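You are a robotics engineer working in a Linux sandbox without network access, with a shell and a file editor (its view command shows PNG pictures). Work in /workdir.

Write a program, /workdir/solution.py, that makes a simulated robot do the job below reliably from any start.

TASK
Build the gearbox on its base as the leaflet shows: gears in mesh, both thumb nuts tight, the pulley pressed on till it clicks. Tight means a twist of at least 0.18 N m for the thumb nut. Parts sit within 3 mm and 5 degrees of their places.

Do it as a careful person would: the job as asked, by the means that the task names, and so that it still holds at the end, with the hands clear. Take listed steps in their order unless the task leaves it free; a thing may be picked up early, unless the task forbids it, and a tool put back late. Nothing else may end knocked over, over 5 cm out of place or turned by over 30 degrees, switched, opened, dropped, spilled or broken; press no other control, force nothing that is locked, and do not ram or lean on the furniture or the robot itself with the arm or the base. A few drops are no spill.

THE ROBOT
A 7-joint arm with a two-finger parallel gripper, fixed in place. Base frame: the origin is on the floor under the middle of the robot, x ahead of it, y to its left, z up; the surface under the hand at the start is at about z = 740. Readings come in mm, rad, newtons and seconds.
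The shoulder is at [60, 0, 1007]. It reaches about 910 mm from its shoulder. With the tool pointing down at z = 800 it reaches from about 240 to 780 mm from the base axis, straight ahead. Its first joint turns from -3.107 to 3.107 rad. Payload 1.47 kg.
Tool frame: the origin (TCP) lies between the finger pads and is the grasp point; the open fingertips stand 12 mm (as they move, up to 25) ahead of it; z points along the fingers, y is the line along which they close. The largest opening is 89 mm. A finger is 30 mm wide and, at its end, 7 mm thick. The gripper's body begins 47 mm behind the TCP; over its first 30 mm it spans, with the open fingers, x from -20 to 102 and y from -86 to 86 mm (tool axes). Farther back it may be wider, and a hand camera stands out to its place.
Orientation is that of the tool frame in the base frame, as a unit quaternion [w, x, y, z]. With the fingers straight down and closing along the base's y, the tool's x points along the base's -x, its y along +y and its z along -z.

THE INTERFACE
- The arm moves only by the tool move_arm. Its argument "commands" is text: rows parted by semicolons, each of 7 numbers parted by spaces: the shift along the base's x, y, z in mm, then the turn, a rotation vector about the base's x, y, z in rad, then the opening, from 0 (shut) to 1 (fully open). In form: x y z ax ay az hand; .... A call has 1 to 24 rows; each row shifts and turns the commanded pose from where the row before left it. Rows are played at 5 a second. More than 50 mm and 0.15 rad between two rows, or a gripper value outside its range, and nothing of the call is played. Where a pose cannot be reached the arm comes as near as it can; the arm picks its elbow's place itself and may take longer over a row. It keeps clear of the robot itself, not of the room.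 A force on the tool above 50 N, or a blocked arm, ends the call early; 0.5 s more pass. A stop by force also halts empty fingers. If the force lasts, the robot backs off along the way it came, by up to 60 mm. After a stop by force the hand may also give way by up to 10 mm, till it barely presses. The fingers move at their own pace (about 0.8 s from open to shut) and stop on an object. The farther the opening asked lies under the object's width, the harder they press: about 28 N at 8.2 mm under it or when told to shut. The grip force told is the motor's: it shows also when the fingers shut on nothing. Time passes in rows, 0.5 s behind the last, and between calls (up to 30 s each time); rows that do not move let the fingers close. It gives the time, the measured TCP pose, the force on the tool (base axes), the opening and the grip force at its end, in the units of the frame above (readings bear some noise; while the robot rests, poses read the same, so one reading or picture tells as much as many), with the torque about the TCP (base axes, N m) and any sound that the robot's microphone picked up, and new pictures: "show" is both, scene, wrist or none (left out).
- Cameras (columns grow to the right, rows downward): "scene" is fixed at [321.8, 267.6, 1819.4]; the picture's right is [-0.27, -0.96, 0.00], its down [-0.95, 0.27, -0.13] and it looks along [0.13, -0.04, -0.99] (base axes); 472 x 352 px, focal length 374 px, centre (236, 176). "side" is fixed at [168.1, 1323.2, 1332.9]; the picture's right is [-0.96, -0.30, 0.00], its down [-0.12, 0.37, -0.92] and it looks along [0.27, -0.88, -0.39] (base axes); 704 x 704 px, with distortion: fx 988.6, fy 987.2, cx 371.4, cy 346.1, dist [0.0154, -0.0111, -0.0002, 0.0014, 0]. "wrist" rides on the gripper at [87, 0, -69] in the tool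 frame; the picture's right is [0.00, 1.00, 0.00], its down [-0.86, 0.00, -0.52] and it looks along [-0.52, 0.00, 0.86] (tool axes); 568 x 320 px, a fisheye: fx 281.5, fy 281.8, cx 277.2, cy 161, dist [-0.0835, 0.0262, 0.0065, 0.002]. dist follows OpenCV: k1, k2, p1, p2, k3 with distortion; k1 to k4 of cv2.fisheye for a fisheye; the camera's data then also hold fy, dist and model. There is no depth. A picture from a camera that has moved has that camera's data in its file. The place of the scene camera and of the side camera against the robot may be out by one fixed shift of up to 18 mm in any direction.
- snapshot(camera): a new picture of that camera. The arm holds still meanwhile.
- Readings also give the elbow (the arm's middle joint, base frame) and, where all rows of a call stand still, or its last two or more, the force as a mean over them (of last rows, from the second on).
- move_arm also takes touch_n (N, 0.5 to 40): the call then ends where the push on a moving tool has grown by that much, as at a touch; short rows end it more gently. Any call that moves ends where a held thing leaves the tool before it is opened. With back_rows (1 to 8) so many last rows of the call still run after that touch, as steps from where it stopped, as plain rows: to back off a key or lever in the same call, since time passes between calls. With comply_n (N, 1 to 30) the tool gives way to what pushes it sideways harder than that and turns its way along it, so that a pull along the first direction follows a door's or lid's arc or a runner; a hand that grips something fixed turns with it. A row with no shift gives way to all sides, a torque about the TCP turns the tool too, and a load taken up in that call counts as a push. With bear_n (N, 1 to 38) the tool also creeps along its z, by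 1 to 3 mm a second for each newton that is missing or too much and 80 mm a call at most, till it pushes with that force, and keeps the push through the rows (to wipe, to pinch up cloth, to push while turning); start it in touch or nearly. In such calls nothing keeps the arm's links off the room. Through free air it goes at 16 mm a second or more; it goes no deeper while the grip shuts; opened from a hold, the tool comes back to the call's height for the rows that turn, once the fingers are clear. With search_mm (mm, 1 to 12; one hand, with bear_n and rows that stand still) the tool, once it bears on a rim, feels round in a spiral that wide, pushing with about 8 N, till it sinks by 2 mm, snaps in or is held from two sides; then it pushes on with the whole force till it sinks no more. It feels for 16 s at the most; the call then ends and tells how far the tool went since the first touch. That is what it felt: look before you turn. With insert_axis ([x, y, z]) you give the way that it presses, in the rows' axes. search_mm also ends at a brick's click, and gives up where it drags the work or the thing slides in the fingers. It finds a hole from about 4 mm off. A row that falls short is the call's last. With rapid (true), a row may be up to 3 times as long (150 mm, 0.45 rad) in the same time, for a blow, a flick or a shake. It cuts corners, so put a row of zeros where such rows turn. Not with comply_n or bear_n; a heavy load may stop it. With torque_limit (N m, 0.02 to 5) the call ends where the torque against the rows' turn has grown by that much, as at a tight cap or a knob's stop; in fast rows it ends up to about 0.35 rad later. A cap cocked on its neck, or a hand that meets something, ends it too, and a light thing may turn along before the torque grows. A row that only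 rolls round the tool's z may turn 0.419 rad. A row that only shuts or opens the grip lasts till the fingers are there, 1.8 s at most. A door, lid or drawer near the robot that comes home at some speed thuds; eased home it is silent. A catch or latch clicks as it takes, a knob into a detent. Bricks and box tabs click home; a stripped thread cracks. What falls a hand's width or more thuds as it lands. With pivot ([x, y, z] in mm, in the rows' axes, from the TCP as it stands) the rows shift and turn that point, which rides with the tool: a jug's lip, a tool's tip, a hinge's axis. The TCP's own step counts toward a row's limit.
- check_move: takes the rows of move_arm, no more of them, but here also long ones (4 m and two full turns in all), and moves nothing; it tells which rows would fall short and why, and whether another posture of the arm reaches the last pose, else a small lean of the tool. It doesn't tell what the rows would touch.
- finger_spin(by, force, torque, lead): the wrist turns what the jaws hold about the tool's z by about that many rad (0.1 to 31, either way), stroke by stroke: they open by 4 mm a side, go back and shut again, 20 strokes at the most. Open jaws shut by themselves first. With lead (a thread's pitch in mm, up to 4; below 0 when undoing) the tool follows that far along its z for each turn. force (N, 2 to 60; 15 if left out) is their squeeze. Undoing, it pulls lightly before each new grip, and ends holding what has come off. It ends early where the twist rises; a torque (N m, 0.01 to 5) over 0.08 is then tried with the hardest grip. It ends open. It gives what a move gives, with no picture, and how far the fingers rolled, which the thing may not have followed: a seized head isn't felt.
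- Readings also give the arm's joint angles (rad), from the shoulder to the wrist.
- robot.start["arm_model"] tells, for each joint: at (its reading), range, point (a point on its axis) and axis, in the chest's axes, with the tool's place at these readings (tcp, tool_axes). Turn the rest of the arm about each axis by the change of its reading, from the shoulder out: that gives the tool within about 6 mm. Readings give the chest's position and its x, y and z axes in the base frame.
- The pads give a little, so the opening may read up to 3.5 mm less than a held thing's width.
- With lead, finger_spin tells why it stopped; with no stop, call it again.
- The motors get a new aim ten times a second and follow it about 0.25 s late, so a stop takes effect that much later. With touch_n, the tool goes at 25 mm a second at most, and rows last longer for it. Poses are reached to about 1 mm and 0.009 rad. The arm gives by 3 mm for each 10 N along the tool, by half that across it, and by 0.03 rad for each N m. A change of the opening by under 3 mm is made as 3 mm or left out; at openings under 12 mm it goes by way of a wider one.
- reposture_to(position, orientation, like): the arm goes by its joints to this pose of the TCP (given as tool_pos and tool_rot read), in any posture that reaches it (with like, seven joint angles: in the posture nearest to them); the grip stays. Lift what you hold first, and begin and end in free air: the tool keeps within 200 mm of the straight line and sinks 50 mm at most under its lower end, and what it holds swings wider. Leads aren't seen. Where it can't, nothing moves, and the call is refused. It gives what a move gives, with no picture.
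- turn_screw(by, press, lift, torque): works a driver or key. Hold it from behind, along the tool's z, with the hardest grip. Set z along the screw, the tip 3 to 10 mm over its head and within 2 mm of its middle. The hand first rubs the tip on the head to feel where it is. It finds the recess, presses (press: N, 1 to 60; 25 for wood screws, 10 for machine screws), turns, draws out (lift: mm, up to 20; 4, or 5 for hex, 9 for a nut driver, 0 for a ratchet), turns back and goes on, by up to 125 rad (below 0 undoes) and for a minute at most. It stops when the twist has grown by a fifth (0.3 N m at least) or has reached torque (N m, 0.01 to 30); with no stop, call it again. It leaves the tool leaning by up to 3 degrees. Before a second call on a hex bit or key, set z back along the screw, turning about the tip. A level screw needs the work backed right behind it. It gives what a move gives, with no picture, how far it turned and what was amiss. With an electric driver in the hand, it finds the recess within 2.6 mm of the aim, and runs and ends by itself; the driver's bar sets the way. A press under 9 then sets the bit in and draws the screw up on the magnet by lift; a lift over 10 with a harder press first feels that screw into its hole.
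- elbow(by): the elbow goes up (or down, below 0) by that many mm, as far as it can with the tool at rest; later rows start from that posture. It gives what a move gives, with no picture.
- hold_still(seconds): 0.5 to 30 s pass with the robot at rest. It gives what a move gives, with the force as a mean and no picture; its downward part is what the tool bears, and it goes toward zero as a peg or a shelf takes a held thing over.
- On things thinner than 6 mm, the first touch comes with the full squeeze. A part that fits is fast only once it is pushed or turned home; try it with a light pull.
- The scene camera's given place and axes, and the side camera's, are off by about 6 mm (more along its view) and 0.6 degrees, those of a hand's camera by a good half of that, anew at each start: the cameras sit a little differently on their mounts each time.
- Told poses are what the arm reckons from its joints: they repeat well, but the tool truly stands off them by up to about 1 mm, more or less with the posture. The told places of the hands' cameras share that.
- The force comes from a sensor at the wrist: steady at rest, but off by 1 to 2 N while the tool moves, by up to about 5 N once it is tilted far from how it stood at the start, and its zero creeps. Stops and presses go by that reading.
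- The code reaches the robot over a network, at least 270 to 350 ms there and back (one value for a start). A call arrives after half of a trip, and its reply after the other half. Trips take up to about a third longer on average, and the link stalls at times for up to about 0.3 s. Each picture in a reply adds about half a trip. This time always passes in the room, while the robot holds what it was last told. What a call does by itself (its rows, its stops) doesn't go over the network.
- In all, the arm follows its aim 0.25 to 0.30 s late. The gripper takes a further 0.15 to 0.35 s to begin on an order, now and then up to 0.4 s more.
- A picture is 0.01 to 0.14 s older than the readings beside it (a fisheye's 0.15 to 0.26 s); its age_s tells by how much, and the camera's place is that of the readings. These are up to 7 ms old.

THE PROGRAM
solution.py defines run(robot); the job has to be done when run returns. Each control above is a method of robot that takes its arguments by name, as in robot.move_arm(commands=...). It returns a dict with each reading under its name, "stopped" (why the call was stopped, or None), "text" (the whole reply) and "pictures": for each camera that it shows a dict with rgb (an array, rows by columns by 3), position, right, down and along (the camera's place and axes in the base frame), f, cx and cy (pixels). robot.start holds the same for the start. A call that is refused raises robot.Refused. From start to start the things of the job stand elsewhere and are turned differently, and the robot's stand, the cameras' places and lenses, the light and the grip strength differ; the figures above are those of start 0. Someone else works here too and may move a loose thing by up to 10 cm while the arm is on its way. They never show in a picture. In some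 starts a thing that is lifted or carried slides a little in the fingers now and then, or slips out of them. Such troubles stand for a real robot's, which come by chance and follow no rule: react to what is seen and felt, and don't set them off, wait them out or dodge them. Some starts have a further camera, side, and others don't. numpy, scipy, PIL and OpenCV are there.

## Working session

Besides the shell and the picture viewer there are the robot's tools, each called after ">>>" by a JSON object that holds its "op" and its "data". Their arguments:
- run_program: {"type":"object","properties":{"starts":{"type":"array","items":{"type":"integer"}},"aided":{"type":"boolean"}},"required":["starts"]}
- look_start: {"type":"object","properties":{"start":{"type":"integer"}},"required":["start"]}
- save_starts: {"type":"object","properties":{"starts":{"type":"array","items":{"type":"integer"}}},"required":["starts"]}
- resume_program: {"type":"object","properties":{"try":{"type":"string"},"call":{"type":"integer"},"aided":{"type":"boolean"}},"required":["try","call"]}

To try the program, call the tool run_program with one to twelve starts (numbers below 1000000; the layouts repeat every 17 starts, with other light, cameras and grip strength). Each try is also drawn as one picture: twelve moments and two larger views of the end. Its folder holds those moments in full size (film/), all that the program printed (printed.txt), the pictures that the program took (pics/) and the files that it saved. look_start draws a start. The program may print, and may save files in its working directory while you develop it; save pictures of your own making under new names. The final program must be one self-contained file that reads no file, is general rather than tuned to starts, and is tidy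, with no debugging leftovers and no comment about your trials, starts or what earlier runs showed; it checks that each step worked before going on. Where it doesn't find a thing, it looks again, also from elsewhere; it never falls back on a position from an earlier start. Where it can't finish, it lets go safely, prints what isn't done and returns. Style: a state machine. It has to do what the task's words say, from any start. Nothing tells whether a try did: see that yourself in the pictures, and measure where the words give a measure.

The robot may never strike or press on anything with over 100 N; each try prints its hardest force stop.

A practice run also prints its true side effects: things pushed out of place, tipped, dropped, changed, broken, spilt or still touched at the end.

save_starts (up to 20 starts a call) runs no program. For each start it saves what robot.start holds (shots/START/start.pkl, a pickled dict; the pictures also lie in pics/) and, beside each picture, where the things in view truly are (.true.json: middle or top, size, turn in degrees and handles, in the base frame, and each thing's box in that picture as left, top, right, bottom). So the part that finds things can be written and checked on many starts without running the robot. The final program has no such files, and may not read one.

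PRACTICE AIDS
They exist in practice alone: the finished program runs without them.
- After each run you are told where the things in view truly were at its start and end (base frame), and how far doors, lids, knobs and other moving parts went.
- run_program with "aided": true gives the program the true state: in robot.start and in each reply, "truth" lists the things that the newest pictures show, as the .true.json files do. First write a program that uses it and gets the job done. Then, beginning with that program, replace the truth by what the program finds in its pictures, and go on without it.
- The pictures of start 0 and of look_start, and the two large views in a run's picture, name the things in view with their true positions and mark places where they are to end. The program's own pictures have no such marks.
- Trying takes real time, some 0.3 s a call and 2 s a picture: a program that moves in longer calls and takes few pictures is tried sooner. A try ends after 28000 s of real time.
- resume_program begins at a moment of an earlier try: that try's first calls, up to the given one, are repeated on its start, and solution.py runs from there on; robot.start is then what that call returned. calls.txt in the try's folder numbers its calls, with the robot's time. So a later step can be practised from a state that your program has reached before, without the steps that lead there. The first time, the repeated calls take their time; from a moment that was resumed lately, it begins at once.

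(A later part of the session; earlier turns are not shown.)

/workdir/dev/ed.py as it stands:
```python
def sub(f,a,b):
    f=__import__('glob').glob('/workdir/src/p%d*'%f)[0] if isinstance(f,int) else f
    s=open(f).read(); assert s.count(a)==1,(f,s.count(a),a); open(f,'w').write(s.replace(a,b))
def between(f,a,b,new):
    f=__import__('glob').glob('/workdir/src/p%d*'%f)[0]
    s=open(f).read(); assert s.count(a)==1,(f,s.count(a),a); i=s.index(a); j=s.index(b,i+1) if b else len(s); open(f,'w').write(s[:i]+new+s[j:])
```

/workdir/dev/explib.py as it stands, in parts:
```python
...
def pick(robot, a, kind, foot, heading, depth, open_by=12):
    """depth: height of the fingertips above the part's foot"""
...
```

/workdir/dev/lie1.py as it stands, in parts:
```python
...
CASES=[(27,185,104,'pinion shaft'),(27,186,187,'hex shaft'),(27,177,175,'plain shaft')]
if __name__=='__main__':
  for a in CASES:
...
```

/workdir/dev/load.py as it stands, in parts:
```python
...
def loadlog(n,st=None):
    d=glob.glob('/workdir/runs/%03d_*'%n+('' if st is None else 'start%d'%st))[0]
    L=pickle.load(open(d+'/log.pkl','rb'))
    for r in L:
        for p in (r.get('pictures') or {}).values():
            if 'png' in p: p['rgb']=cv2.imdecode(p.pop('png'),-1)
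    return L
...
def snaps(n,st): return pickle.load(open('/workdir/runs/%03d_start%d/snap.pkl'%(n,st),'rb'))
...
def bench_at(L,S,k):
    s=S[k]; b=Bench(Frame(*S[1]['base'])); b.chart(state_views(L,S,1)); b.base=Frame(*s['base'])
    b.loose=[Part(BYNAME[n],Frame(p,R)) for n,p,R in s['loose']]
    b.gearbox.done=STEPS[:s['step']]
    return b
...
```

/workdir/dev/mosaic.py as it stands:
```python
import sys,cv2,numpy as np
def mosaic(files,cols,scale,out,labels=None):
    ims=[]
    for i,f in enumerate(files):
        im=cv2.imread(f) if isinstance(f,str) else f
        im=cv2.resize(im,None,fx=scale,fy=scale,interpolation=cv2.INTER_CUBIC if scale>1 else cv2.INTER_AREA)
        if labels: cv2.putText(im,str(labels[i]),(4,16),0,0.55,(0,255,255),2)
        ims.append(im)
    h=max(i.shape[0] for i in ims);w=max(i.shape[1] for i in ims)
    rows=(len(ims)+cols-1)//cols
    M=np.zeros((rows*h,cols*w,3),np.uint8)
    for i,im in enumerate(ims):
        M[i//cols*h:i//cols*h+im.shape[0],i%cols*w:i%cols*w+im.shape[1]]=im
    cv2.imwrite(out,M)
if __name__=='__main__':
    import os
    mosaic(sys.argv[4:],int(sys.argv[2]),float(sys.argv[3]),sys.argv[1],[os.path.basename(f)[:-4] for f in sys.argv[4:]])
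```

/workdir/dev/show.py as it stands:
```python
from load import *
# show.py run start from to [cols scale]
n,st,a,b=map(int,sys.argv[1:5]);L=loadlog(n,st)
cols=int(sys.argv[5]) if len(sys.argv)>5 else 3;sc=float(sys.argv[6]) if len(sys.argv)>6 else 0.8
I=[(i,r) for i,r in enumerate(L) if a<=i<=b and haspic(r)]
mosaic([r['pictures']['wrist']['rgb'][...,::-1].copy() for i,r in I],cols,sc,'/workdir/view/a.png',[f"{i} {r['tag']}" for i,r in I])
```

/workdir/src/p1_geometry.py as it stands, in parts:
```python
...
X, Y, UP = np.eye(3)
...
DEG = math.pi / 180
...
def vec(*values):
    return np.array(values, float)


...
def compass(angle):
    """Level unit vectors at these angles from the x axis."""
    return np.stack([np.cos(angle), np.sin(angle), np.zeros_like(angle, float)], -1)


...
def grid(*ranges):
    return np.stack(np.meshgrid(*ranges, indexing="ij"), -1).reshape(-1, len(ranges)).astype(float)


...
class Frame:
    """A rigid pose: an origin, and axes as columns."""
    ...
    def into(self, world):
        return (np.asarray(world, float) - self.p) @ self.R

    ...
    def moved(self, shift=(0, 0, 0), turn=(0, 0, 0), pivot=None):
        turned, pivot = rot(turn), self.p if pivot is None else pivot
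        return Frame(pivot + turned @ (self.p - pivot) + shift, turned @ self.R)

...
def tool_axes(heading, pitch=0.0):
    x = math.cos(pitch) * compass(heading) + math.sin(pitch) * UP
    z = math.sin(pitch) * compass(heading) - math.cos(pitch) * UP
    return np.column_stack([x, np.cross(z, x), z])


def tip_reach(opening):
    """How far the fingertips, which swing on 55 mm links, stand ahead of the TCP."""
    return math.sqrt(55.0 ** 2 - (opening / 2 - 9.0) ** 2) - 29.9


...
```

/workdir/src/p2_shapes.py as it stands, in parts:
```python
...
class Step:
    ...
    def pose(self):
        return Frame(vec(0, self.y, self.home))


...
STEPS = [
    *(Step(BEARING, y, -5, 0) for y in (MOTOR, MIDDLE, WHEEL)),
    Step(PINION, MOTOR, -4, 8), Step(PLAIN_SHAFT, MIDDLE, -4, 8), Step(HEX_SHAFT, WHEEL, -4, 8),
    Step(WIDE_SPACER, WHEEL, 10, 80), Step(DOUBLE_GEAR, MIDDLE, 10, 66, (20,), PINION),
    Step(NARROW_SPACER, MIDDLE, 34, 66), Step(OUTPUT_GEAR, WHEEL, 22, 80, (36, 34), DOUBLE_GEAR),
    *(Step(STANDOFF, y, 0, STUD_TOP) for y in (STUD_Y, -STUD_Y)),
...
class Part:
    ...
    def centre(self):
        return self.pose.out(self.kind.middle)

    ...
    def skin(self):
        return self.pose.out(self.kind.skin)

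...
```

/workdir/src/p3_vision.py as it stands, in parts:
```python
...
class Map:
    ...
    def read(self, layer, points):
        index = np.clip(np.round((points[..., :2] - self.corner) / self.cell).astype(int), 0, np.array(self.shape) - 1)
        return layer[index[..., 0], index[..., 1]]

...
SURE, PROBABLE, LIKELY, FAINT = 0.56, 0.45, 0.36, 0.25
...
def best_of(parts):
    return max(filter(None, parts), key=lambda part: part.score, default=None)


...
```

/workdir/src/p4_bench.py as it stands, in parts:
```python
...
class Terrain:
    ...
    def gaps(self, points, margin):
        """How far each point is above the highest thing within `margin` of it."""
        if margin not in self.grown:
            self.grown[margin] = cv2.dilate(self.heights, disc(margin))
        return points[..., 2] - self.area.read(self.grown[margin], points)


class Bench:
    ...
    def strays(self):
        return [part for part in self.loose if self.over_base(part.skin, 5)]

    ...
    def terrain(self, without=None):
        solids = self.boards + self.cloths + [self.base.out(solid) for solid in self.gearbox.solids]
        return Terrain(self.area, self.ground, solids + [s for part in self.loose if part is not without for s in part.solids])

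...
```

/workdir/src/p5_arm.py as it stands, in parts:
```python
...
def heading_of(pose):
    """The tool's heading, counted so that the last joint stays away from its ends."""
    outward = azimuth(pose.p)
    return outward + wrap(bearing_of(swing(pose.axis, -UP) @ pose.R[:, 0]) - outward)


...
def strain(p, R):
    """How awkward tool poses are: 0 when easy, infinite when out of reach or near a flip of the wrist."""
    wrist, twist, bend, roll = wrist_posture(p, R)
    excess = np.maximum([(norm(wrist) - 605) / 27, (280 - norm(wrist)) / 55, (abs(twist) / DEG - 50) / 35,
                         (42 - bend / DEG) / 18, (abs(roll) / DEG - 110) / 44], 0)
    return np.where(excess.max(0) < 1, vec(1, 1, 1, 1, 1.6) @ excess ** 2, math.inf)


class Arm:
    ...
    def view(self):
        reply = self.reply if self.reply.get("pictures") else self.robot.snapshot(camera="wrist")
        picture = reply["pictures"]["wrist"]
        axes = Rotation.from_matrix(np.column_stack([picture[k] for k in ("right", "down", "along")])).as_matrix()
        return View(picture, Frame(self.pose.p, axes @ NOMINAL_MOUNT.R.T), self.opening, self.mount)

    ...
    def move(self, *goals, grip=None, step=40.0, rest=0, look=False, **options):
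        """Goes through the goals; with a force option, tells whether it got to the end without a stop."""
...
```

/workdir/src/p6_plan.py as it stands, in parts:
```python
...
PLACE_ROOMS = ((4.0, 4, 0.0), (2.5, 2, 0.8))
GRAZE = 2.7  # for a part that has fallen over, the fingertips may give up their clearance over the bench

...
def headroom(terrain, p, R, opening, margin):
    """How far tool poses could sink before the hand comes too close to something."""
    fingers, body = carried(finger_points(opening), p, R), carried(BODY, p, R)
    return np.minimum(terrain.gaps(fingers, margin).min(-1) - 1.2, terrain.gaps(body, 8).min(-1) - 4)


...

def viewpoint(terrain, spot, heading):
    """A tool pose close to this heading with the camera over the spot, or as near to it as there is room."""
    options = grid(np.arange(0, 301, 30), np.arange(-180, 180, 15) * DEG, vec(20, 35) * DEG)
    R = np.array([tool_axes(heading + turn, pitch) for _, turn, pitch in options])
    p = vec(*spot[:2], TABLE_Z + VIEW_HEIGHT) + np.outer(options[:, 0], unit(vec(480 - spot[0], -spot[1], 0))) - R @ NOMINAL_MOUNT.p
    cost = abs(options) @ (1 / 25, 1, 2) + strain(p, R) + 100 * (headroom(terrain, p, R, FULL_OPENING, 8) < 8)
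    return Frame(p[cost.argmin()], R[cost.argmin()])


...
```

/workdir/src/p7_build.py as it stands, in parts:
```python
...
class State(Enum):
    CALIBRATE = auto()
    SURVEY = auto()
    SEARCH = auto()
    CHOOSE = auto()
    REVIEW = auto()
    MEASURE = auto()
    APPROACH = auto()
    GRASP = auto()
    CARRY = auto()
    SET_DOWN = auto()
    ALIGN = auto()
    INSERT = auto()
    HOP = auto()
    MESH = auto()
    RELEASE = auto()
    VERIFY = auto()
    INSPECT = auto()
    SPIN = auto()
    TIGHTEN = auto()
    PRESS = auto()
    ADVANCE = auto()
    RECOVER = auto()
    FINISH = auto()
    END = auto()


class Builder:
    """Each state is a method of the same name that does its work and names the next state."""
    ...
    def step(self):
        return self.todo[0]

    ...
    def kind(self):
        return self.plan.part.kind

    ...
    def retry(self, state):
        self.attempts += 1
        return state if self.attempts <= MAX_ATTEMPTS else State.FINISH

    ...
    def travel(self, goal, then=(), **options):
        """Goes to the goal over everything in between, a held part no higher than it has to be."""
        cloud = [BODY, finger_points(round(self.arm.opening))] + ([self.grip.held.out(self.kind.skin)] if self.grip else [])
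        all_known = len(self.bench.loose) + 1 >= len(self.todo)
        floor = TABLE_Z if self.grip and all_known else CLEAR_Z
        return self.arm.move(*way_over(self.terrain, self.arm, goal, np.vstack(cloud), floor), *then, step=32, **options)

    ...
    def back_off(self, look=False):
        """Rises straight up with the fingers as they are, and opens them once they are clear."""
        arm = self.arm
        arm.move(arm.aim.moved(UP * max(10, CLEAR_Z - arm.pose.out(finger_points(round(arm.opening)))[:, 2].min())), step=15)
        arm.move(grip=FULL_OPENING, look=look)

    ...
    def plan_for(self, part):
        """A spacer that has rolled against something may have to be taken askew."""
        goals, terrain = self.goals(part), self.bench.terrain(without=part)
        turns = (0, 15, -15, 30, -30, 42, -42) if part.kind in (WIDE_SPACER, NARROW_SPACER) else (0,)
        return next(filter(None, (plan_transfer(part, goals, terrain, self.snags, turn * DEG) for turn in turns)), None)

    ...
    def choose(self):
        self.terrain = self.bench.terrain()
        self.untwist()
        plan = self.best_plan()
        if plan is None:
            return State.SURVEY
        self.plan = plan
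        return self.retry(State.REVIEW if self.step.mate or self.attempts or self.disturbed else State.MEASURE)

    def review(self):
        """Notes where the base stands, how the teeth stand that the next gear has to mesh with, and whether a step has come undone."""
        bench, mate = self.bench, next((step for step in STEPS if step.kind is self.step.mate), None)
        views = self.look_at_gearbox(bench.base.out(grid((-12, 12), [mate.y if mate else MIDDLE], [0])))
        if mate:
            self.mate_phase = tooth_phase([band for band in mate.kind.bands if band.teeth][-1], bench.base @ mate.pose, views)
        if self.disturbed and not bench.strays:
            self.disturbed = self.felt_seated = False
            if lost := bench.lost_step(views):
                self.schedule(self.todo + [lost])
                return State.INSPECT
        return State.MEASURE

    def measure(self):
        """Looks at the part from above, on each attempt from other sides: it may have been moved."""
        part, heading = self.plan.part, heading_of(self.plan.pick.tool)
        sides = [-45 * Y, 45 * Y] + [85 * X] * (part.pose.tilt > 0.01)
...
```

```bash
cd /workdir/dev && export OMP_NUM_THREADS=1 OPENBLAS_NUM_THREADS=1 && grep -n "def " load.py && sed -n '/def snaps/,$p' load.py | head -70; cat ../src/p2_shapes.py
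```

```text
6:def mkview(r,mount=NOMINAL_MOUNT):
10:def overlay(v,sets,centre=None,h=60,s=3):
22:def loadlog(n,st=None):
29:def haspic(r): return 'wrist' in (r.get('pictures') or {})
32:def truth(st):
37:def survey(st):
41:def ortho(V,c,z,hx,hy,s=1):
47:def snaps(n,st): return pickle.load(open('/workdir/runs/%03d_start%d/snap.pkl'%(n,st),'rb'))
48:def state_views(L,S,k):
52:def bench_at(L,S,k):
57:def at(S,n,name=None): return next(k for k,s in enumerate(S) if s['n']>=n and name in (None,s['name']))
58:def all_runs(least=17):
65:def first_survey(n,st):
75:def cal_replies(n,st):
85:def slim(n,st):
def snaps(n,st): return pickle.load(open('/workdir/runs/%03d_start%d/snap.pkl'%(n,st),'rb'))
def state_views(L,S,k):
    """views taken in the k-th state"""
    s=S[k]; e=S[k+1]['n'] if k+1<len(S) else len(L)
    return [name_colours(mkview(r,Frame(*s['mount'])),s['wood']) for r in L[s['n']:e] if haspic(r)]
def bench_at(L,S,k):
    s=S[k]; b=Bench(Frame(*S[1]['base'])); b.chart(state_views(L,S,1)); b.base=Frame(*s['base'])
    b.loose=[Part(BYNAME[n],Frame(p,R)) for n,p,R in s['loose']]
    b.gearbox.done=STEPS[:s['step']]
    return b
def at(S,n,name=None): return next(k for k,s in enumerate(S) if s['n']>=n and name in (None,s['name']))
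def all_runs(least=17):
    import os,re
    out=[]
    for d in sorted(glob.glob('/workdir/runs/0*_start*')):
        n,st=map(int,re.findall(r'(\d+)_start(\d+)',d)[0])
        if n>=least and os.path.exists(d+'/snap.pkl'): out.append((n,st))
    return out
def first_survey(n,st):
    """(base, coloured views) of a run's first survey, cached"""
    import os
    f='/workdir/dev/cache/s%d_%d.pkl'%(n,st)
    if not os.path.exists(f):
        os.makedirs('/workdir/dev/cache',exist_ok=True)
        L=loadlog(n,st);S=snaps(n,st);k=at(S,0,'survey');s=S[k]
        pickle.dump((s['base'],s['mount'],s['wood'],[r for r in L[s['n']:S[k+1]['n']] if haspic(r)]),open(f,'wb'))
    b,m,w,R=pickle.load(open(f,'rb'))
    return Frame(*b),[name_colours(mkview(r,Frame(*m)),w) for r in R]
def cal_replies(n,st):
    import os
    f='/workdir/dev/cache/c%d_%d.pkl'%(n,st)
    if not os.path.exists(f):
        L=pickle.load(open('/workdir/runs/%03d_start%d/log.pkl'%(n,st),'rb'))[:snaps(n,st)[1]['n']]
        for r in L:
            for p in (r.get('pictures') or {}).values():
                if 'png' in p: p['rgb']=cv2.imdecode(p.pop('png'),-1)
        pickle.dump(L,open(f,'wb'))
    return pickle.load(open(f,'rb'))
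def slim(n,st):
    """a run's log without pictures, cached"""
    import os
    f='/workdir/dev/cache/l%d_%d.pkl'%(n,st)
    if not os.path.exists(f):
        L=pickle.load(open('/workdir/runs/%03d_start%d/log.pkl'%(n,st),'rb'))
        pickle.dump([{k:v for k,v in r.items() if k not in('pictures','text')} for r in L],open(f,'wb'))
    return pickle.load(open(f,'rb'))

# ---------------------------------------------------------------- the parts of the kit

HOLE_PITCH = 38.45
STUD_Y = 80.0
STUD_TOP = 63.3
BASE_HEIGHT = 22.0
DECK_Z = TABLE_Z + BASE_HEIGHT
BOARD_HEIGHT = 11.0
LEAFLET_SLOPE = 60 * DEG


@dataclass(frozen=True)
class Band:
    """A cylindrical section of a part. Teeth stand on it from `root` out to `radius`."""
    radius: float
    low: float
    high: float
    painted: bool = True
    teeth: int = 0
    root: float = 0.0


class Turned:
    """A round part, as a stack of bands along z from its foot."""

    def __init__(self, name, colour, bands, bore=0.0, rings=(), either_way=False, clarity=1.0):
        self.name, self.colour, self.bands = name, colour, bands
        self.bore, self.either_way, self.clarity = bore, either_way, clarity
        self.height, self.radius = bands[-1].high, max(b.radius for b in bands)
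        self.middle = vec(0, 0, self.height / 2)
        self.is_shaft, self.collar = len(bands) > 2, max(bands, key=lambda b: b.radius)
        self.lying_tilt = math.pi / 2 + (math.atan2(self.radius - bands[-2].radius, bands[-2].high - self.collar.high) if self.is_shaft else 0)
        painted = [b for b in bands if b.painted]
        areas = [b.radius * (b.high - b.low) for b in painted]
        self.heart = UP * np.average([(b.low + b.high) / 2 for b in painted], weights=areas)
        self.paint_radius = max(6.0, np.average([b.radius for b in painted], weights=areas))
        marks = [(bore, h) for h in (0, self.height) if bore] + list(rings)
        self.rims = {side_on: joined([circle(*mark) for mark in marks] + [
            circle(b.root if b.teeth and not side_on else b.radius - 0.1, h) for b in bands for h in (b.low, b.high)]) for side_on in (False, True)}
        self.solids = [cylinder(b.radius, b.low, b.high) for b in bands]
        self.paint = [cylinder((b.radius + (b.root or b.radius)) / 2, b.low, b.high) for b in painted]
        self.unpainted = [solid for solid, b in zip(self.solids, bands) if not b.painted] + [circle(*ring)[0] for ring in rings]
        self.skin = np.vstack([circle(r, h, spacing=3)[0] for b in bands for r, h in
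                               [(b.radius, h) for h in np.linspace(b.low, b.high, 2 + int((b.high - b.low) / 6))]
                               + [(r, b.high) for r in np.arange(b.radius - 6, 3, -6)]])

    def outline(self, eye):
        """The edges that show from this place; teeth give a clean outline only from the side."""
        distance = norm(eye[:2])
        side_on = bool(distance > 1.7 * abs(eye[2] - self.heart[2]))
        edges = [self.rims[side_on]]
        for band in self.bands:
            if distance > band.radius + 1 and band.high - band.low > 3 and (side_on or not band.teeth):
                for side in (-1, 1):
                    flank = band.radius * compass(bearing_of(eye) + side * math.acos(band.radius / distance))
                    edges.append(segment(flank + UP * band.low, flank + UP * band.high, 2 * norm(eye) / distance))
        points, tangents = joined(edges)
        shown = ~self.hides(points, eye)
        return points[shown], tangents[shown]

    def hides(self, points, eye):
        ray = eye - points
        nearest = -np.sum(points[:, :2] * ray[:, :2], 1) / (np.sum(ray[:, :2] ** 2, 1) + 1e-9)
        hidden = np.zeros(len(points), bool)
        for band in self.bands:
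            a, b = ((h - points[:, 2]) / (ray[:, 2] + 1e-9) for h in (band.low + 0.05, band.high - 0.05))
            enter, leave = np.maximum(np.minimum(a, b), 0), np.minimum(np.maximum(a, b), 1)
            closest = points[:, :2] + np.clip(nearest, enter, leave)[:, None] * ray[:, :2]
            hidden |= (enter < leave) & (norm(closest) < band.radius - 0.25)
        return hidden


HOLES = [cylinder(12, -6, 6, (0, y * HOLE_PITCH)) for y in (-1, 0, 1)]


class Plate:
    """The bearing plate, lengthwise along y."""
    name, colour, either_way, is_shaft = "bearing plate", "blue", True, False
    height, radius, bore, clarity, lying_tilt = 6.0, 96.0, 0.0, 1.0, math.pi / 2
    middle = heart = vec(0, 0, 3)
    bands, unpainted = [Band(28, 0, 6)], []
    solids = paint = [np.vstack([cylinder(8, 0, 6, (x, y)) for x in (-20, 20) for y in (-85, 85)])]
    skin = grid(np.linspace(-28, 28, 11), np.linspace(-93, 93, 38), (0, 6))
    face = joined([circle(11.93, 0, (0, y * HOLE_PITCH)) for y in (-1, 0, 1)] + [circle(5.05, 0, (0, y * STUD_Y)) for y in (-1, 1)]
                  + rectangle(-28, 28, -92.8, 92.8, 0, corner=9))

    def outline(self, eye):
        return self.face[0] + UP * (5.8 if eye[2] > 3 else 0.2), self.face[1]

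    def hides(self, points, eye):
        reach = (3 - points[:, 2:]) / (eye[2] - points[:, 2:])
        crossing = points + (eye - points) * reach
        return (reach[:, 0] > 0) & (abs(crossing[:, 0]) < 30) & (abs(crossing[:, 1]) < 95)


def shaft(length, middle, painted=False):
    """The bands of an 8 mm shaft with chamfered ends around its middle bands."""
    return [Band(3, 0, 1.5, painted), Band(4, 1.5, middle[0].low, painted), *middle,
            Band(4, middle[-1].high, length - 1.5, painted), Band(3, length - 1.5, length, painted)]


BEARING = Turned("flange bearing", "red", [Band(11, 0, 5), Band(14, 5, 13)], 4.5, [(r, 13.2) for r in (6.3, 9.2, 11.05)])
PINION = Turned("pinion shaft", "gold", shaft(78, [Band(13.7, 14, 24.8, teeth=12, root=9.6), Band(6, 24.8, 51, False)]), clarity=0.65)
PLAIN_SHAFT = Turned("plain shaft", "steel", shaft(70, [Band(7, 12, 13.8)], True), clarity=0.85)
HEX_SHAFT = Turned("hex shaft", "black", shaft(84, [Band(8.5, 12, 13.8), Band(5.5, 13.8, 39.7)], True), clarity=0.8)
WIDE_SPACER = Turned("wide spacer", "green", [Band(9, 0, 12)], 7.0, either_way=True)
NARROW_SPACER = Turned("narrow spacer", "gold", [Band(7, 0, 12)], 4.3, either_way=True)
DOUBLE_GEAR = Turned("double gear", "white", [Band(28, 0, 10, teeth=26, root=23.1), Band(14, 10, 24, teeth=12, root=9.1)], 4.2, clarity=0.7)
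OUTPUT_GEAR = Turned("output gear", "orange", [Band(28, 0, 10, teeth=26, root=23.1), Band(11, 10, 24)], 5.8, clarity=0.7)
STANDOFF = Turned("long standoff", "steel", [Band(7, 0, 48)], 4.3, either_way=True)
NUT = Turned("thumb nut", "gold", [Band(8.5, 0, 5), Band(14.1, 5, 15)], 4.45)
PULLEY = Turned("pulley", "black", [Band(16, 0, 15)], 4.6, either_way=True)
PLATE = Plate()


@dataclass(frozen=True)
class Step:
    """One step of the leaflet. Heights are those of the part's foot over the deck."""
    kind: object
    y: float
    seat: float
    mouth: float  # where it enters its hole or meets its shaft
    ledges: tuple = ()  # where flats or teeth have to line up
    mate: object = None  # the gear that it meshes with
    drive: float = 0.0  # how far it is screwed or pressed on from its seat

    @property
    def home(self):
        return self.seat - self.drive

    @property
    def pose(self):
        return Frame(vec(0, self.y, self.home))


MOTOR, MIDDLE, WHEEL = HOLE_PITCH, 0.0, -HOLE_PITCH
STEPS = [
    *(Step(BEARING, y, -5, 0) for y in (MOTOR, MIDDLE, WHEEL)),
    Step(PINION, MOTOR, -4, 8), Step(PLAIN_SHAFT, MIDDLE, -4, 8), Step(HEX_SHAFT, WHEEL, -4, 8),
    Step(WIDE_SPACER, WHEEL, 10, 80), Step(DOUBLE_GEAR, MIDDLE, 10, 66, (20,), PINION),
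    Step(NARROW_SPACER, MIDDLE, 34, 66), Step(OUTPUT_GEAR, WHEEL, 22, 80, (36, 34), DOUBLE_GEAR),
    *(Step(STANDOFF, y, 0, STUD_TOP) for y in (STUD_Y, -STUD_Y)),
    Step(PLATE, MIDDLE, 48, STUD_TOP),
    Step(BEARING, MOTOR, 49, 74), Step(BEARING, MIDDLE, 49, 66), Step(BEARING, WHEEL, 49, 80),
    *(Step(NUT, y, 61, STUD_TOP, drive=7) for y in (STUD_Y, -STUD_Y)),
    Step(PULLEY, WHEEL, 64.2, 80, drive=1.5),
]


@dataclass(eq=False)
class Part:
    kind: object
    pose: Frame
    score: float = 1.0

    @property
    def centre(self):
        return self.pose.out(self.kind.middle)

    @property
    def skin(self):
        return self.pose.out(self.kind.skin)

    @property
    def solids(self):
        return [self.pose.out(solid) for solid in self.kind.solids]

    def contains(self, point):
        x, y, z = self.pose.into(point)
        if self.kind is PLATE:
            return abs(x) < 28 and abs(y) < 93 and 0 < z < 6
        return any(math.hypot(x, y) < b.radius + 2 and b.low - 2 < z < b.high + 2 for b in self.kind.bands)


class Gearbox:
    """The base with the parts built on it so far; x runs away from the label, y towards MOTOR."""
    middle = ORIGIN
    deck = joined([circle(11.93, 0, (0, y * HOLE_PITCH)) for y in (-1, 0, 1)] + rectangle(-28, 28, -92.8, 92.8, 0, corner=9))
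    label = joined(rectangle(-43, -30.66, -100.1, 100.1, -11.7, spacing=1.5))
    studs = [cylinder(4, 0, STUD_TOP, (0, y)) for y in (-STUD_Y, STUD_Y)]
    bare = [grid((-45, 45), (-105, 105), (-BASE_HEIGHT, -11.5)), grid((-28, 28), (-93, 93), (-12, 0)), *studs]
    coloured = [(bare[1], "blue"), (grid((-45, -28), (-105, 105), (-22, -9)), "gold"), (grid((28, 45), (-105, 105), (-22, -12)), "steel"),
                *((solid, "steel") for solid in studs + [grid((-45, 45), (y - 6, y + 6), (-22, -12)) for y in (-99, 99)])]
    dark_ledge = np.vstack([grid([37], (-70, -23, 23, 70), [-5]), grid([0], (-100, 100), [-5])])

    def __init__(self):
        self.done = []

    @property
    def solids(self):
        return self.bare + [step.pose.out(solid) for step in self.done for solid in step.kind.solids]

    def outline(self, eye):
        points, tangents = self.label
        crossing = points + (eye - points) * (-points[:, 2:] / (eye[2] - points[:, 2:]))
        shown = (abs(crossing[:, 0]) > 29.5) | (abs(crossing[:, 1]) > 95)
        edges = [self.deck, (points[shown], tangents[shown])]
        for step in self.done:
            points, tangents = joined(edges)
            shown = ~step.kind.hides(points - step.pose.p, eye - step.pose.p)
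            edges = [(points[shown], tangents[shown])]
            if step.kind in (BEARING, PLATE):
                points, tangents = step.kind.outline(eye - step.pose.p)
                edges.append((points[::3] + step.pose.p, tangents[::3]))
        return joined(edges)


class Board:
    """One of the two boards that the parts are laid out on: one has a rack, the other rails and pegs."""
    middle = ORIGIN
    face = joined(rectangle(-120, 120, -100, 100, 0, spacing=6))
    slab = grid((-120, 120), (-100, 100), (-BOARD_HEIGHT, 0))
    rack = [grid((77, 107), (-92.5, 92.5), (0, 12.5))]
    rack_holes, standoff_pegs = grid([92], (-60, 0, 60), [1]), grid([92], (72, 24), [0])
    rails = [grid((-15, 55), (y - 5, y + 5), (0, 10)) for y in (-58, 58)]
    pegs = [(Turned("peg", "bench", [Band(radius, 0, height)]), Frame(vec(92, y, 0)))
            for y, radius, height in ((72, 3.7, 15), (24, 3.7, 15), (-24, 3.4, 9), (-72, 5.5, 9))]

    def outline(self, eye):
        return self.face


BOARD = Board()
```

```bash
cd /workdir/dev && export OMP_NUM_THREADS=1 OPENBLAS_NUM_THREADS=1 && python3 show.py 35 247 237 242 3 0.8
```

```text
(no output)
```

View /workdir/view/a.png

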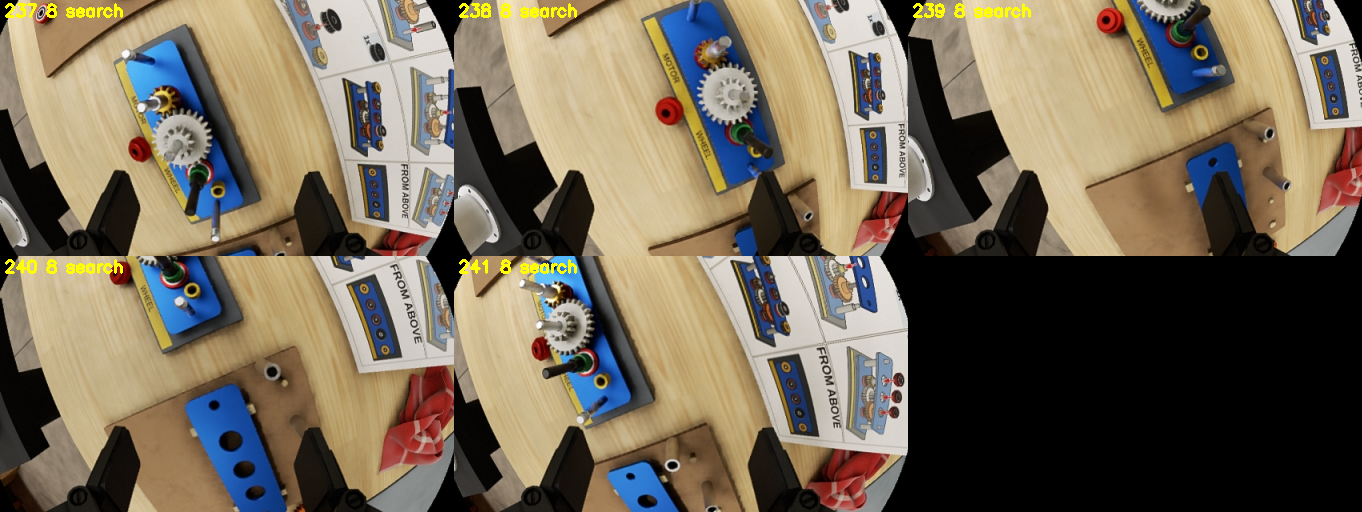

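```bash
cd /workdir/dev && export OMP_NUM_THREADS=1 OPENBLAS_NUM_THREADS=1 && grep -n -A8 "^def tool_axes\|^def tip_reach\|^def finger_boxes\|^def disc\|^def compass" ../src/p1_geometry.py; cat > e41.py <<'E'
from ed import *
sub(6, '''def viewpoint(terrain, spot, heading):
''', '''def plan_nudge(part, with_it, without_it):
    """The tool pose and the stroke with which the shut fingertips push a hemmed-in part most into the open, or None."""
    foot, area = part.skin[:, 2].min(), with_it.area
    room = cv2.distanceTransform((without_it.heights < foot + 9).view(np.uint8), cv2.DIST_L2, 3)
    best, most = None, area.read(room, part.centre) + 1
    for bearing, quarter, pitch in grid(range(0, 360, 10), range(0, 360, 90), (-30, -15, 0, 20, 35, 50)) * DEG:
        stroke, R = NUDGE * compass(bearing), tool_axes(bearing + quarter, pitch)
        corner = min(grid((-16, 16), [0], [tip_reach(0)]) @ R.T, key=lambda point: point[2])
        behind = vec(*part.centre[:2], foot + 4) - corner - np.outer(np.arange(0, 4, 0.1), stroke)
        merit = area.read(room, part.centre + stroke) - abs(pitch) - strain(behind[0], R)
        if merit > most and without_it.gaps(part.skin + stroke, 1).min() > -2:
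            start = next(iter(behind[headroom(with_it, behind, R, 0, 1) > 0]), None)
            if start is not None and headroom(without_it, np.linspace(start, start + stroke, 8), R, 0, 1).min() > 0:
                touching = headroom(with_it, start + 0.2 * stroke, R, 0, 1) < 0
                best, most = ((Frame(start, R), stroke), merit) if touching else (best, most)
    return best


def viewpoint(terrain, spot, heading):
''')
sub(6, '''GRAZE = 2.7 ''', '''NUDGE = 14.0
GRAZE = 2.7 ''')
E
python3 e41.py; cat > nudge0.py <<'E'
from load import *
import time
for st in (247,252):
    L=loadlog(35,st);S=snaps(35,st);k=len(S)-3;b=bench_at(L,S,k);del L
    pickle.dump(b,open(f'/tmp/b{st}.pkl','wb')) if 0 else 0
    B=Builder.__new__(Builder);B.bench=b;B.todo=STEPS[S[k]['step']:];B.snags=[];B.regrips=0;B.terrain=b.terrain()
    part=b.strays[0];print(st,part.kind.name,b.base.into(part.centre),part.pose.tilt)
    t=time.time();n=plan_nudge(part,b.terrain(),b.terrain(without=part));print('t',time.time()-t)
    if n:
        tool,stroke=n;print(b.base.into(tool.p),heading_of(tool)/DEG,180-tool.tilt/DEG,tool.axis,stroke)
        for f in (.4,.6,.85):
            q=Part(part.kind,part.pose.moved(f*stroke));b.loose[b.loose.index(part)]=q;B.terrain=b.terrain()
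            t=time.time();p=B.plan_for(q);print(f,p and (p.cost,heading_of(p.pick.tool)/DEG,180-p.pick.tool.tilt/DEG,p.pick.opening,p.place.goal.final),time.time()-t)
            b.loose[b.loose.index(q)]=part
E
python3 nudge0.py
```

```text
55:def compass(angle):
56-    """Level unit vectors at these angles from the x axis."""
57-    return np.stack([np.cos(angle), np.sin(angle), np.zeros_like(angle, float)], -1)
58-
59-
60-def bearing_of(v):
61-    return math.atan2(v[1], v[0])
62-
63-
--
72:def disc(radius):
73-    return cv2.getStructuringElement(cv2.MORPH_ELLIPSE, (2 * round(radius) + 1,) * 2)
74-
75-
76-def grid(*ranges):
77-    return np.stack(np.meshgrid(*ranges, indexing="ij"), -1).reshape(-1, len(ranges)).astype(float)
78-
79-
80-@dataclass(frozen=True, eq=False)
--
122:def tool_axes(heading, pitch=0.0):
123-    x = math.cos(pitch) * compass(heading) + math.sin(pitch) * UP
124-    z = math.sin(pitch) * compass(heading) - math.cos(pitch) * UP
125-    return np.column_stack([x, np.cross(z, x), z])
126-
127-
128:def tip_reach(opening):
129-    """How far the fingertips, which swing on 55 mm links, stand ahead of the TCP."""
130-    return math.sqrt(55.0 ** 2 - (opening / 2 - 9.0) ** 2) - 29.9
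131-
132-
133:def finger_boxes(opening):
134-    """One finger as boxes (low corner, high corner) in the tool frame; the other is its mirror."""
135-    pad, tip = opening / 2, tip_reach(opening)
136-    return np.array([[(-16, pad, tip - 40), (16, pad + 6.5, tip)],
137-                     [(-10, pad + 6.5, tip - 40), (10, pad + 13, tip - 8)],
138-                     [(-14, pad + 2, tip - 70), (14, pad + 17, tip - 40)],
139-                     [(-12, pad + 17, tip - 80), (12, pad + 34, tip - 48)],
140-                     [(-8, pad + 34, tip - 95), (8, min(pad + 51, 87), tip - 57)]])
141-
247 narrow spacer [  9.61 -62.29   6.  ] 0.0
t 1.0263144969940186
252 wide spacer [  9.64 -60.73   6.  ] 0.0
t 0.8067483901977539
```

```bash
cd /workdir/dev && export OMP_NUM_THREADS=1 OPENBLAS_NUM_THREADS=1 && cat > nudge1.py <<'E'
from load import *
import time
def builder(n,st,k=-3):
    L=loadlog(n,st);S=snaps(n,st);k=k%len(S);b=bench_at(L,S,k);del L
    B=Builder.__new__(Builder);B.bench=b;B.todo=STEPS[S[k]['step']:];B.snags=[];B.regrips=0;B.terrain=b.terrain()
    return B,b
if __name__=='__main__':
  for st in (247,252):
    B,b=builder(35,st)
    part=b.strays[0];print(st,part.kind.name,b.base.into(part.centre),part.pose.tilt)
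    for d in (3,6,9,12):
        q=Part(part.kind,part.pose.moved(d*X));b.loose[b.loose.index(part)]=q;B.terrain=b.terrain()
        t=time.time();p=B.plan_for(q);print(d,p and np.round((p.cost,heading_of(p.pick.tool)/DEG,180-p.pick.tool.tilt/DEG,p.pick.opening,p.place.goal.final),1),round(time.time()-t))
        b.loose[b.loose.index(q)]=part
    W,O=b.terrain(),b.terrain(without=part);foot=part.skin[:,2].min()
    for bearing in (0,-10,-20):
      for pitch in (50,60):
        R=tool_axes(bearing*DEG,pitch*DEG);way=compass(bearing*DEG)
        corner = min(grid((-16, 16), [0], [tip_reach(0)]) @ R.T, key=lambda point: point[2])
        P=vec(*part.centre[:2],foot+4)-corner-np.outer(np.arange(0,24,2),way)
        print(bearing,pitch,np.round(strain(P[0],R),1),np.round(headroom(W,P,R,0,1)).astype(int),np.round(headroom(O,P,R,0,1)).astype(int),O.gaps(part.skin+14*way,1).min())
E
python3 nudge1.py
```

```text
247 narrow spacer [  9.61 -62.29   6.  ] 0.0
3 None 24
6 [  5.8 -10.   20.   20.    1. ] 2
9 [  4. -10.  10.  20.   1.] 1
12 [  2.3 -10.    0.   24.    1. ] 1
0 50 inf [-46 -46 -42 -51 -51 -47 -47 -43 -43 -39 -35 -35] [-46 -46 -42 -51 -51 -47 -47 -43 -43 -39 -35 -35] 0.0
0 60 inf [-47 -43 -39 -51 -51 -47 -43 -38 -34 -34   3   3] [-47 -43 -39 -51 -51 -47 -43 -38 -34 -34   3   3] 0.0
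-10 50 inf [ -9 -27  -9  -9  -9  -9  -9  -9  -6  -6  -2   2] [  1 -27  -4  -4  -9  -9  -9  -9  -6  -6  -2   2] 0.0
-10 60 inf [ -9  -9  -9 -10 -10 -10 -10  -6  -6  -1   3   3] [ -6  -6  -6 -10 -10 -10 -10  -6  -6  -1   3   3] 0.0
-20 50 inf [-36 -36 -34 -29 -29 -27 -23 -23 -23 -23 -19 -16] [-36 -36 -34 -29 -29 -27 -23 -23 -23 -23 -19 -16] 0.0
-20 60 inf [-31 -30 -20 -20 -20 -15 -24 -24 -24 -19 -15 -11] [-31 -30 -20 -20 -20 -15 -24 -24 -24 -19 -15 -11] 0.0
252 wide spacer [  9.64 -60.73   6.  ] 0.0
3 None 26
6 [  6.4 -20.   10.   22.    1. ] 2
9 [  4. -20.  10.  24.   1.] 2
12 [  2.4 -20.    0.   28.    1. ] 1
0 50 inf [-12 -12  -9  -9  -9  -9  -5  -1  -1   3   3   3] [-12 -12   3   3   3   3   3   3   3   3   3   3] 0.0
0 60 inf [-9 -9 -9 -9 -9 -9 -5  0  3  3  3  3] [3 3 2 2 2 3 3 3 3 3 3 3] 0.0
-10 50 inf [-34 -29 -29 -27  -9  -9  -5  -5  -5  -5  -1  -1] [-34 -29 -29 -27  -5  -5  -5  -5  -5  -5  -1  -1] 0.0
-10 60 inf [-9 -9 -9 -9 -9 -9 -5 -5 -5 -5 -1 -1] [ 0  0  0  0 -5 -5 -5 -5 -5 -5 -1 -1] 0.0
-20 50 inf [-56 -57 -56 -61 -62 -61 -66 -67 -66 -62 -62 -58] [-56 -57 -56 -61 -62 -61 -66 -67 -66 -62 -62 -58] 0.0
-20 60 inf [-59 -59 -63 -63 -60 -67 -67 -67 -62 -62 -55 -54] [-59 -59 -63 -63 -60 -67 -67 -67 -62 -62 -55 -54] 0.0
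```

```bash
cd /workdir/dev && export OMP_NUM_THREADS=1 OPENBLAS_NUM_THREADS=1 && cat > e42.py <<'E'
from ed import *
between(6, 'def plan_nudge(', 'def viewpoint(', '''def plan_drag(part, terrain):
    """The tool pose and the stroke with which the shut fingertips, laid on a hemmed-in part, draw it into the open; or None."""
    top = vec(*part.centre[:2], part.skin[:, 2].max())
    room = cv2.distanceTransform((terrain.heights < part.centre[2]).view(np.uint8), cv2.DIST_L2, 5)
    options = grid(np.arange(0, 360, 10), (-20, -2, 2, 20, 35, 50)) * DEG
    R = np.array([tool_axes(heading, pitch) for heading, pitch in options])
    p = top - R[:, :, 2] * tip_reach(0) + R[:, :, 0] * np.clip(300 * options[:, 1:], -16, 16)
    strokes = DRAG * compass(np.arange(0, 360, 10) * DEG)
    gains = terrain.area.read(room, top + strokes) - terrain.area.read(room, top)
    for stroke in strokes[np.argsort(-gains)[:np.count_nonzero(gains > 2)]]:
        spare = np.min([headroom(terrain, p + share * stroke, R, 0, 1) for share in (0, 0.5, 1)], 0)
        cost = np.where(spare > 0.5, strain(p, R) + 3 * abs(options[:, 1]) + 1 / np.maximum(spare, 0.5), math.inf)
        if cost.min() < math.inf and terrain.gaps(part.skin + stroke, 1).min() > -2:
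            return Frame(p[cost.argmin()], R[cost.argmin()]), stroke
    return None


''')
sub(6, "NUDGE = 14.0\n", "DRAG = 12.0  # how far a hemmed-in part is drawn out at a time\n")
sub(7, "    REVIEW = auto()\n", "    DRAG = auto()\n    REVIEW = auto()\n")
sub(7, '''        if plan is None:
            return State.SURVEY
        self.plan = plan
        return self.retry(State.REVIEW if self.step.mate or self.attempts or self.disturbed else State.MEASURE)
''', '''        if plan is None:
            return State.DRAG if self.surveys else State.SURVEY
        self.plan = plan
        return self.retry(State.REVIEW if self.step.mate or self.attempts or self.disturbed else State.MEASURE)

    def drag(self):
        """Draws a part that there is no room to grip out into the open, with the fingertips lightly on top of it."""
        arm, bench = self.arm, self.bench
        part = best_of(part for part in bench.loose if part.kind is self.step.kind and part.score > PROBABLE)
        way = part and plan_drag(part, bench.terrain(without=part))
        if way is None:
            return State.SURVEY
        on_top, stroke = way
        self.travel(on_top.moved(UP * 4), grip=0)
        arm.move(on_top.moved(UP * -1.5), step=0.5, touch_n=3)
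        start = arm.pose.p
        arm.move(arm.aim.moved(stroke), step=2, touch_n=6)
        part.pose = part.pose.moved((arm.pose.p - start) * (1, 1, 0))
        self.back_off()
        return self.retry(State.CHOOSE)
''')
E
python3 e42.py; cat > nudge0.py <<'E'
from nudge1 import *
cases=[(35,247),(35,252)]+[tuple(map(int,a.split('/'))) for a in sys.argv[1:]]
for c in cases:
    B,b=builder(*c)
    part=[p for p in b.loose if p.kind is B.step.kind][0];print(c,part.kind.name,b.base.into(part.centre),part.pose.tilt)
    t=time.time();n=plan_drag(part,b.terrain(without=part));print('t',time.time()-t)
    if n:
        tool,stroke=n;print(b.base.into(tool.p),heading_of(tool)/DEG,180-tool.tilt/DEG,tool.axis,stroke,headroom(b.terrain(without=part),tool.p,tool.R,0,1))
        for f in (.6,1):
            q=Part(part.kind,part.pose.moved(f*stroke));b.loose[b.loose.index(part)]=q;B.terrain=b.terrain()
            t=time.time();p=B.plan_for(q);print(f,p and np.round((p.cost,heading_of(p.pick.tool)/DEG,180-p.pick.tool.tilt/DEG,p.pick.opening,p.place.goal.final),1),time.time()-t)
            b.loose[b.loose.index(q)]=part
E
python3 nudge0.py; grep -l "left" ../runs/0{27,29,30}_start*/trace.txt | xargs grep -H "END.* left" | grep -v " 0 left"
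```

```text
(35, 247) narrow spacer [  9.61 -62.29   6.  ] 0.0
t 0.4880983829498291
(35, 252) wide spacer [  9.64 -60.73   6.  ] 0.0
t 0.42179179191589355
../runs/027_start174/trace.txt:END 204 calls [] 15 left
../runs/027_start177/trace.txt:END 351 calls [] 15 left
../runs/027_start185/trace.txt:END 278 calls [] 16 left
../runs/027_start186/trace.txt:END 366 calls [] 14 left
../runs/029_start187/trace.txt:END 279 calls [] 14 left
../runs/029_start188/trace.txt:END 398 calls [] 7 left
../runs/029_start189/trace.txt:END 666 calls [] 4 left
../runs/029_start193/trace.txt:END 322 calls [] 8 left
../runs/030_start194/trace.txt:END 183 calls [] 16 left
../runs/030_start195/trace.txt:END 297 calls [] 11 left
../runs/030_start196/trace.txt:END 187 calls [] 16 left
../runs/030_start198/trace.txt:END 596 calls [] 5 left
```

```bash
cd /workdir/dev && export OMP_NUM_THREADS=1 OPENBLAS_NUM_THREADS=1 && cat > e43.py <<'E'
from ed import *
sub(6, '''    options = grid(np.arange(0, 360, 10), (-20, -2, 2, 20, 35, 50)) * DEG
    R = np.array([tool_axes(heading, pitch) for heading, pitch in options])
    p = top - R[:, :, 2] * tip_reach(0) + R[:, :, 0] * np.clip(300 * options[:, 1:], -16, 16)
''', '''    headings, pitches, ends = grid(np.arange(0, 360, 10) * DEG, vec(-20, -10, 0, 10, 20, 35, 50) * DEG, (-14, 14)).T
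    R = np.array(list(map(tool_axes, headings, pitches)))
    p = top - R[:, :, 2] * tip_reach(0) - R[:, :, 0] * ends[:, None]
    effort = np.where(pitches * ends < 3, strain(p, R) + 3 * abs(pitches), math.inf)  # steep fingertips touch with their lower end
''')
sub(6, "strain(p, R) + 3 * abs(options[:, 1]) + 1", "effort + 1")
E
python3 e43.py; for d in ../runs/027_start1{74,77,85,86} ../runs/030_start19{4,5,6,8}; do echo $d; tail -4 $d/trace.txt | cut -c1-150; done; python3 nudge0.py 30/195
```

```text
../runs/027_start174
  649 #202  4 choose     ->SURVEY plain shaft [ 56.9 250.1  24. ] T0 s0.59 J3 0.1  cpu4
  649 #202  4 survey     ->FINISH missing [] hex shaft:0.52 long stan:0.85T90 plain sha:0.53T92  
  649 #202  4 finish     ->END   
END 204 calls [] 15 left
../runs/027_start177
 1138 #343  4 set_down   ->CHOOSE   
 1148 #347  4 choose     ->FINISH plain shaft [-119.5    0.2  -15.2] T90 s0.36 J3 0.2  cpu4
 1158 #349  4 finish     ->END   
END 351 calls [] 15 left
../runs/027_start185
  908 #270  3 set_down   ->CHOOSE   
  917 #274  3 choose     ->FINISH pinion shaft [-119.9    0.2   -8.9] T90 s0.36 J3 -0.3  
  926 #276  3 finish     ->END   
END 278 calls [] 16 left
../runs/027_start186
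 1278 #358  5 set_down   ->CHOOSE   
 1287 #362  5 choose     ->FINISH hex shaft [-119.6   59.9  -13.6] T90 s0.36 J3 -0.9  cpu6
 1298 #364  5 finish     ->END   
END 366 calls [] 14 left
../runs/030_start194
  525 #181  3 choose     ->SURVEY pinion shaft [ 66.  150.8  27.5] T0 s0.71 J3 0.2  
  525 #181  3 survey     ->FINISH missing ['pinion shaft'] flange be:0.58T180  
  525 #181  3 finish     ->END   
END 183 calls [] 16 left
../runs/030_start195
  910 #295  8 choose     ->SURVEY narrow spacer [  36.6 -160.3   -4.9] T0 s0.83 J3 0.4  
  910 #295  8 survey     ->FINISH missing [] thumb nut:0.69T48 pulley:0.78T30 flange be:0.62T14 flange be:0.69T51 narrow sp:0.62T90  
  910 #295  8 finish     ->END   
END 297 calls [] 11 left
../runs/030_start196
  553 #185  3 choose     ->SURVEY pinion shaft [ -5.5 353.5  17.2] T0 s0.80 J3 0.0  
  553 #185  3 survey     ->FINISH missing ['pinion shaft'] flange be:0.72T15  
  553 #185  3 finish     ->END   
END 187 calls [] 16 left
../runs/030_start198
 1810 #587  14 search    ->CHOOSE missing [] thumb nut:0.58T47 flange be:0.53T146  cpu4
 1826 #592  14 choose    ->FINISH flange bearing [-17.5 111.7  -9.4] T146 s0.53 J3 0.7  cpu3
 1837 #594  14 finish    ->END   
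END 596 calls [] 5 left
(35, 247) narrow spacer [  9.61 -62.29   6.  ] 0.0
t 0.18167757987976074
[ 26.55 -68.43  33.56] -19.999999999999986 10.000000000000028 [-0.16  0.06 -0.98] [11.28 -4.1   0.  ] 7.442801898439302
0.6 [ 5.8 -0.  20.  20.   1. ] 1.961982011795044
1 [  2.3 -20.    0.   24.    1. ] 0.7806949615478516
(35, 252) wide spacer [  9.64 -60.73   6.  ] 0.0
t 0.18562841415405273
[ 26.57 -66.9   33.56] -19.999999999999982 10.000000000000028 [-0.16  0.06 -0.98] [10.39 -6.    0.  ] 7.442801898439302
0.6 [ 5.8 -0.  20.  24.   1. ] 1.9987404346466064
1 [  3.2 -20.    0.   24.    1. ] 0.9174697399139404
(30, 195) narrow spacer [188.44 -50.67 -14.95] 1.5707963267948963
t 0.17688322067260742
[183.59 -42.32  18.43] -60.00000000000001 50.0 [ 0.38 -0.66 -0.64] [-12.   0.   0.] 0.9211084301883148
0.6 None 14.299944162368774
1 [20.2 33.5 20.  20.   0. ] 2.146672487258911
```

```bash
cd /workdir/dev && sed -n 1,31p load.py; head -1 ../runs/035_start247/trace.txt; grep -n "choose     ->SURVEY" ../runs/030_start195/trace.txt | head -2; head -1 ../runs/030_start195/trace.txt; sed -n 240,245p ../runs/035_start247/calls.txt
```

```text
import sys,glob,pickle,time,json
sys.path.insert(0,'/workdir/dev')
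from mosaic import mosaic
exec(compile(''.join(open(f).read() for f in sorted(glob.glob('/workdir/src/p*.py'))),'SRC','exec'))
np.set_printoptions(precision=2,suppress=True,linewidth=200)
def mkview(r,mount=NOMINAL_MOUNT):
    p=r['pictures']['wrist']
    C=Rotation.from_matrix(np.array([p['right'],p['down'],p['along']]).T).as_matrix()
    return View(p,Frame(vec(*r['tool_pos']),C@NOMINAL_MOUNT.R.T),r['opening'],mount)
def overlay(v,sets,centre=None,h=60,s=3):
    im=np.clip(v.smooth,0,255).astype(np.uint8)[...,::-1].copy()
    if centre is None: o=np.zeros(2); 
    else:
        c=np.round(v.project(vec(*centre))).astype(int); c=np.clip(c,-100,700);o=c-h
        im=cv2.copyMakeBorder(im,400,600,400,400,cv2.BORDER_CONSTANT)[o[1]+400:o[1]+400+2*h,o[0]+400:o[0]+400+2*h]
    im=cv2.resize(im,None,fx=s,fy=s,interpolation=cv2.INTER_CUBIC)
    for k,P in enumerate(sets):
        if len(P):
            for q in (v.project(P)-o+.5)*s-.5:
                if abs(q).max()<5000: cv2.circle(im,(int(round(q[0])),int(round(q[1]))),1 if s>2 else 0,[(0,255,0),(255,0,255),(255,255,0)][k%3],-1)
    return im
def loadlog(n,st=None):
    d=glob.glob('/workdir/runs/%03d_*'%n+('' if st is None else 'start%d'%st))[0]
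    L=pickle.load(open(d+'/log.pkl','rb'))
    for r in L:
        for p in (r.get('pictures') or {}).values():
            if 'png' in p: p['rgb']=cv2.imdecode(p.pop('png'),-1)
    return L
def haspic(r): return 'wrist' in (r.get('pictures') or {})

SURVEYS=[(4,17),(4,18),(4,19)]+[(5,s) for s in (3,4,5,7,8,9,10,11,12,33)]
    0 #0    0 calibrate  ->SURVEY base [534.8  20.2 762.3] mount [-0.7  2.6  2.4] J[ 0.8  0.2 -0.7  2.2  0.2  0.9  1.5]  
119:  806 #261  8 choose     ->SURVEY narrow spacer [  36.6 -160.3   -4.9] T0 s0.83 J3 0.3  
121:  858 #278  8 choose     ->SURVEY narrow spacer [  36.6 -160.3   -4.9] T0 s0.83 J3 0.3  
    0 #0    0 calibrate  ->SURVEY base [634.4  20.2 761.9] mount [-1.7  0.7  1.1] J[ 0.7  0.6 -0.9  1.7  0.5  1.1  1.3]  
240 747.9 s move_arm
241 750.6 s move_arm
242 753.4 s move_arm
243 759.5 s move_arm
244 761.0 s elbow
245 796.5 s move_arm
```

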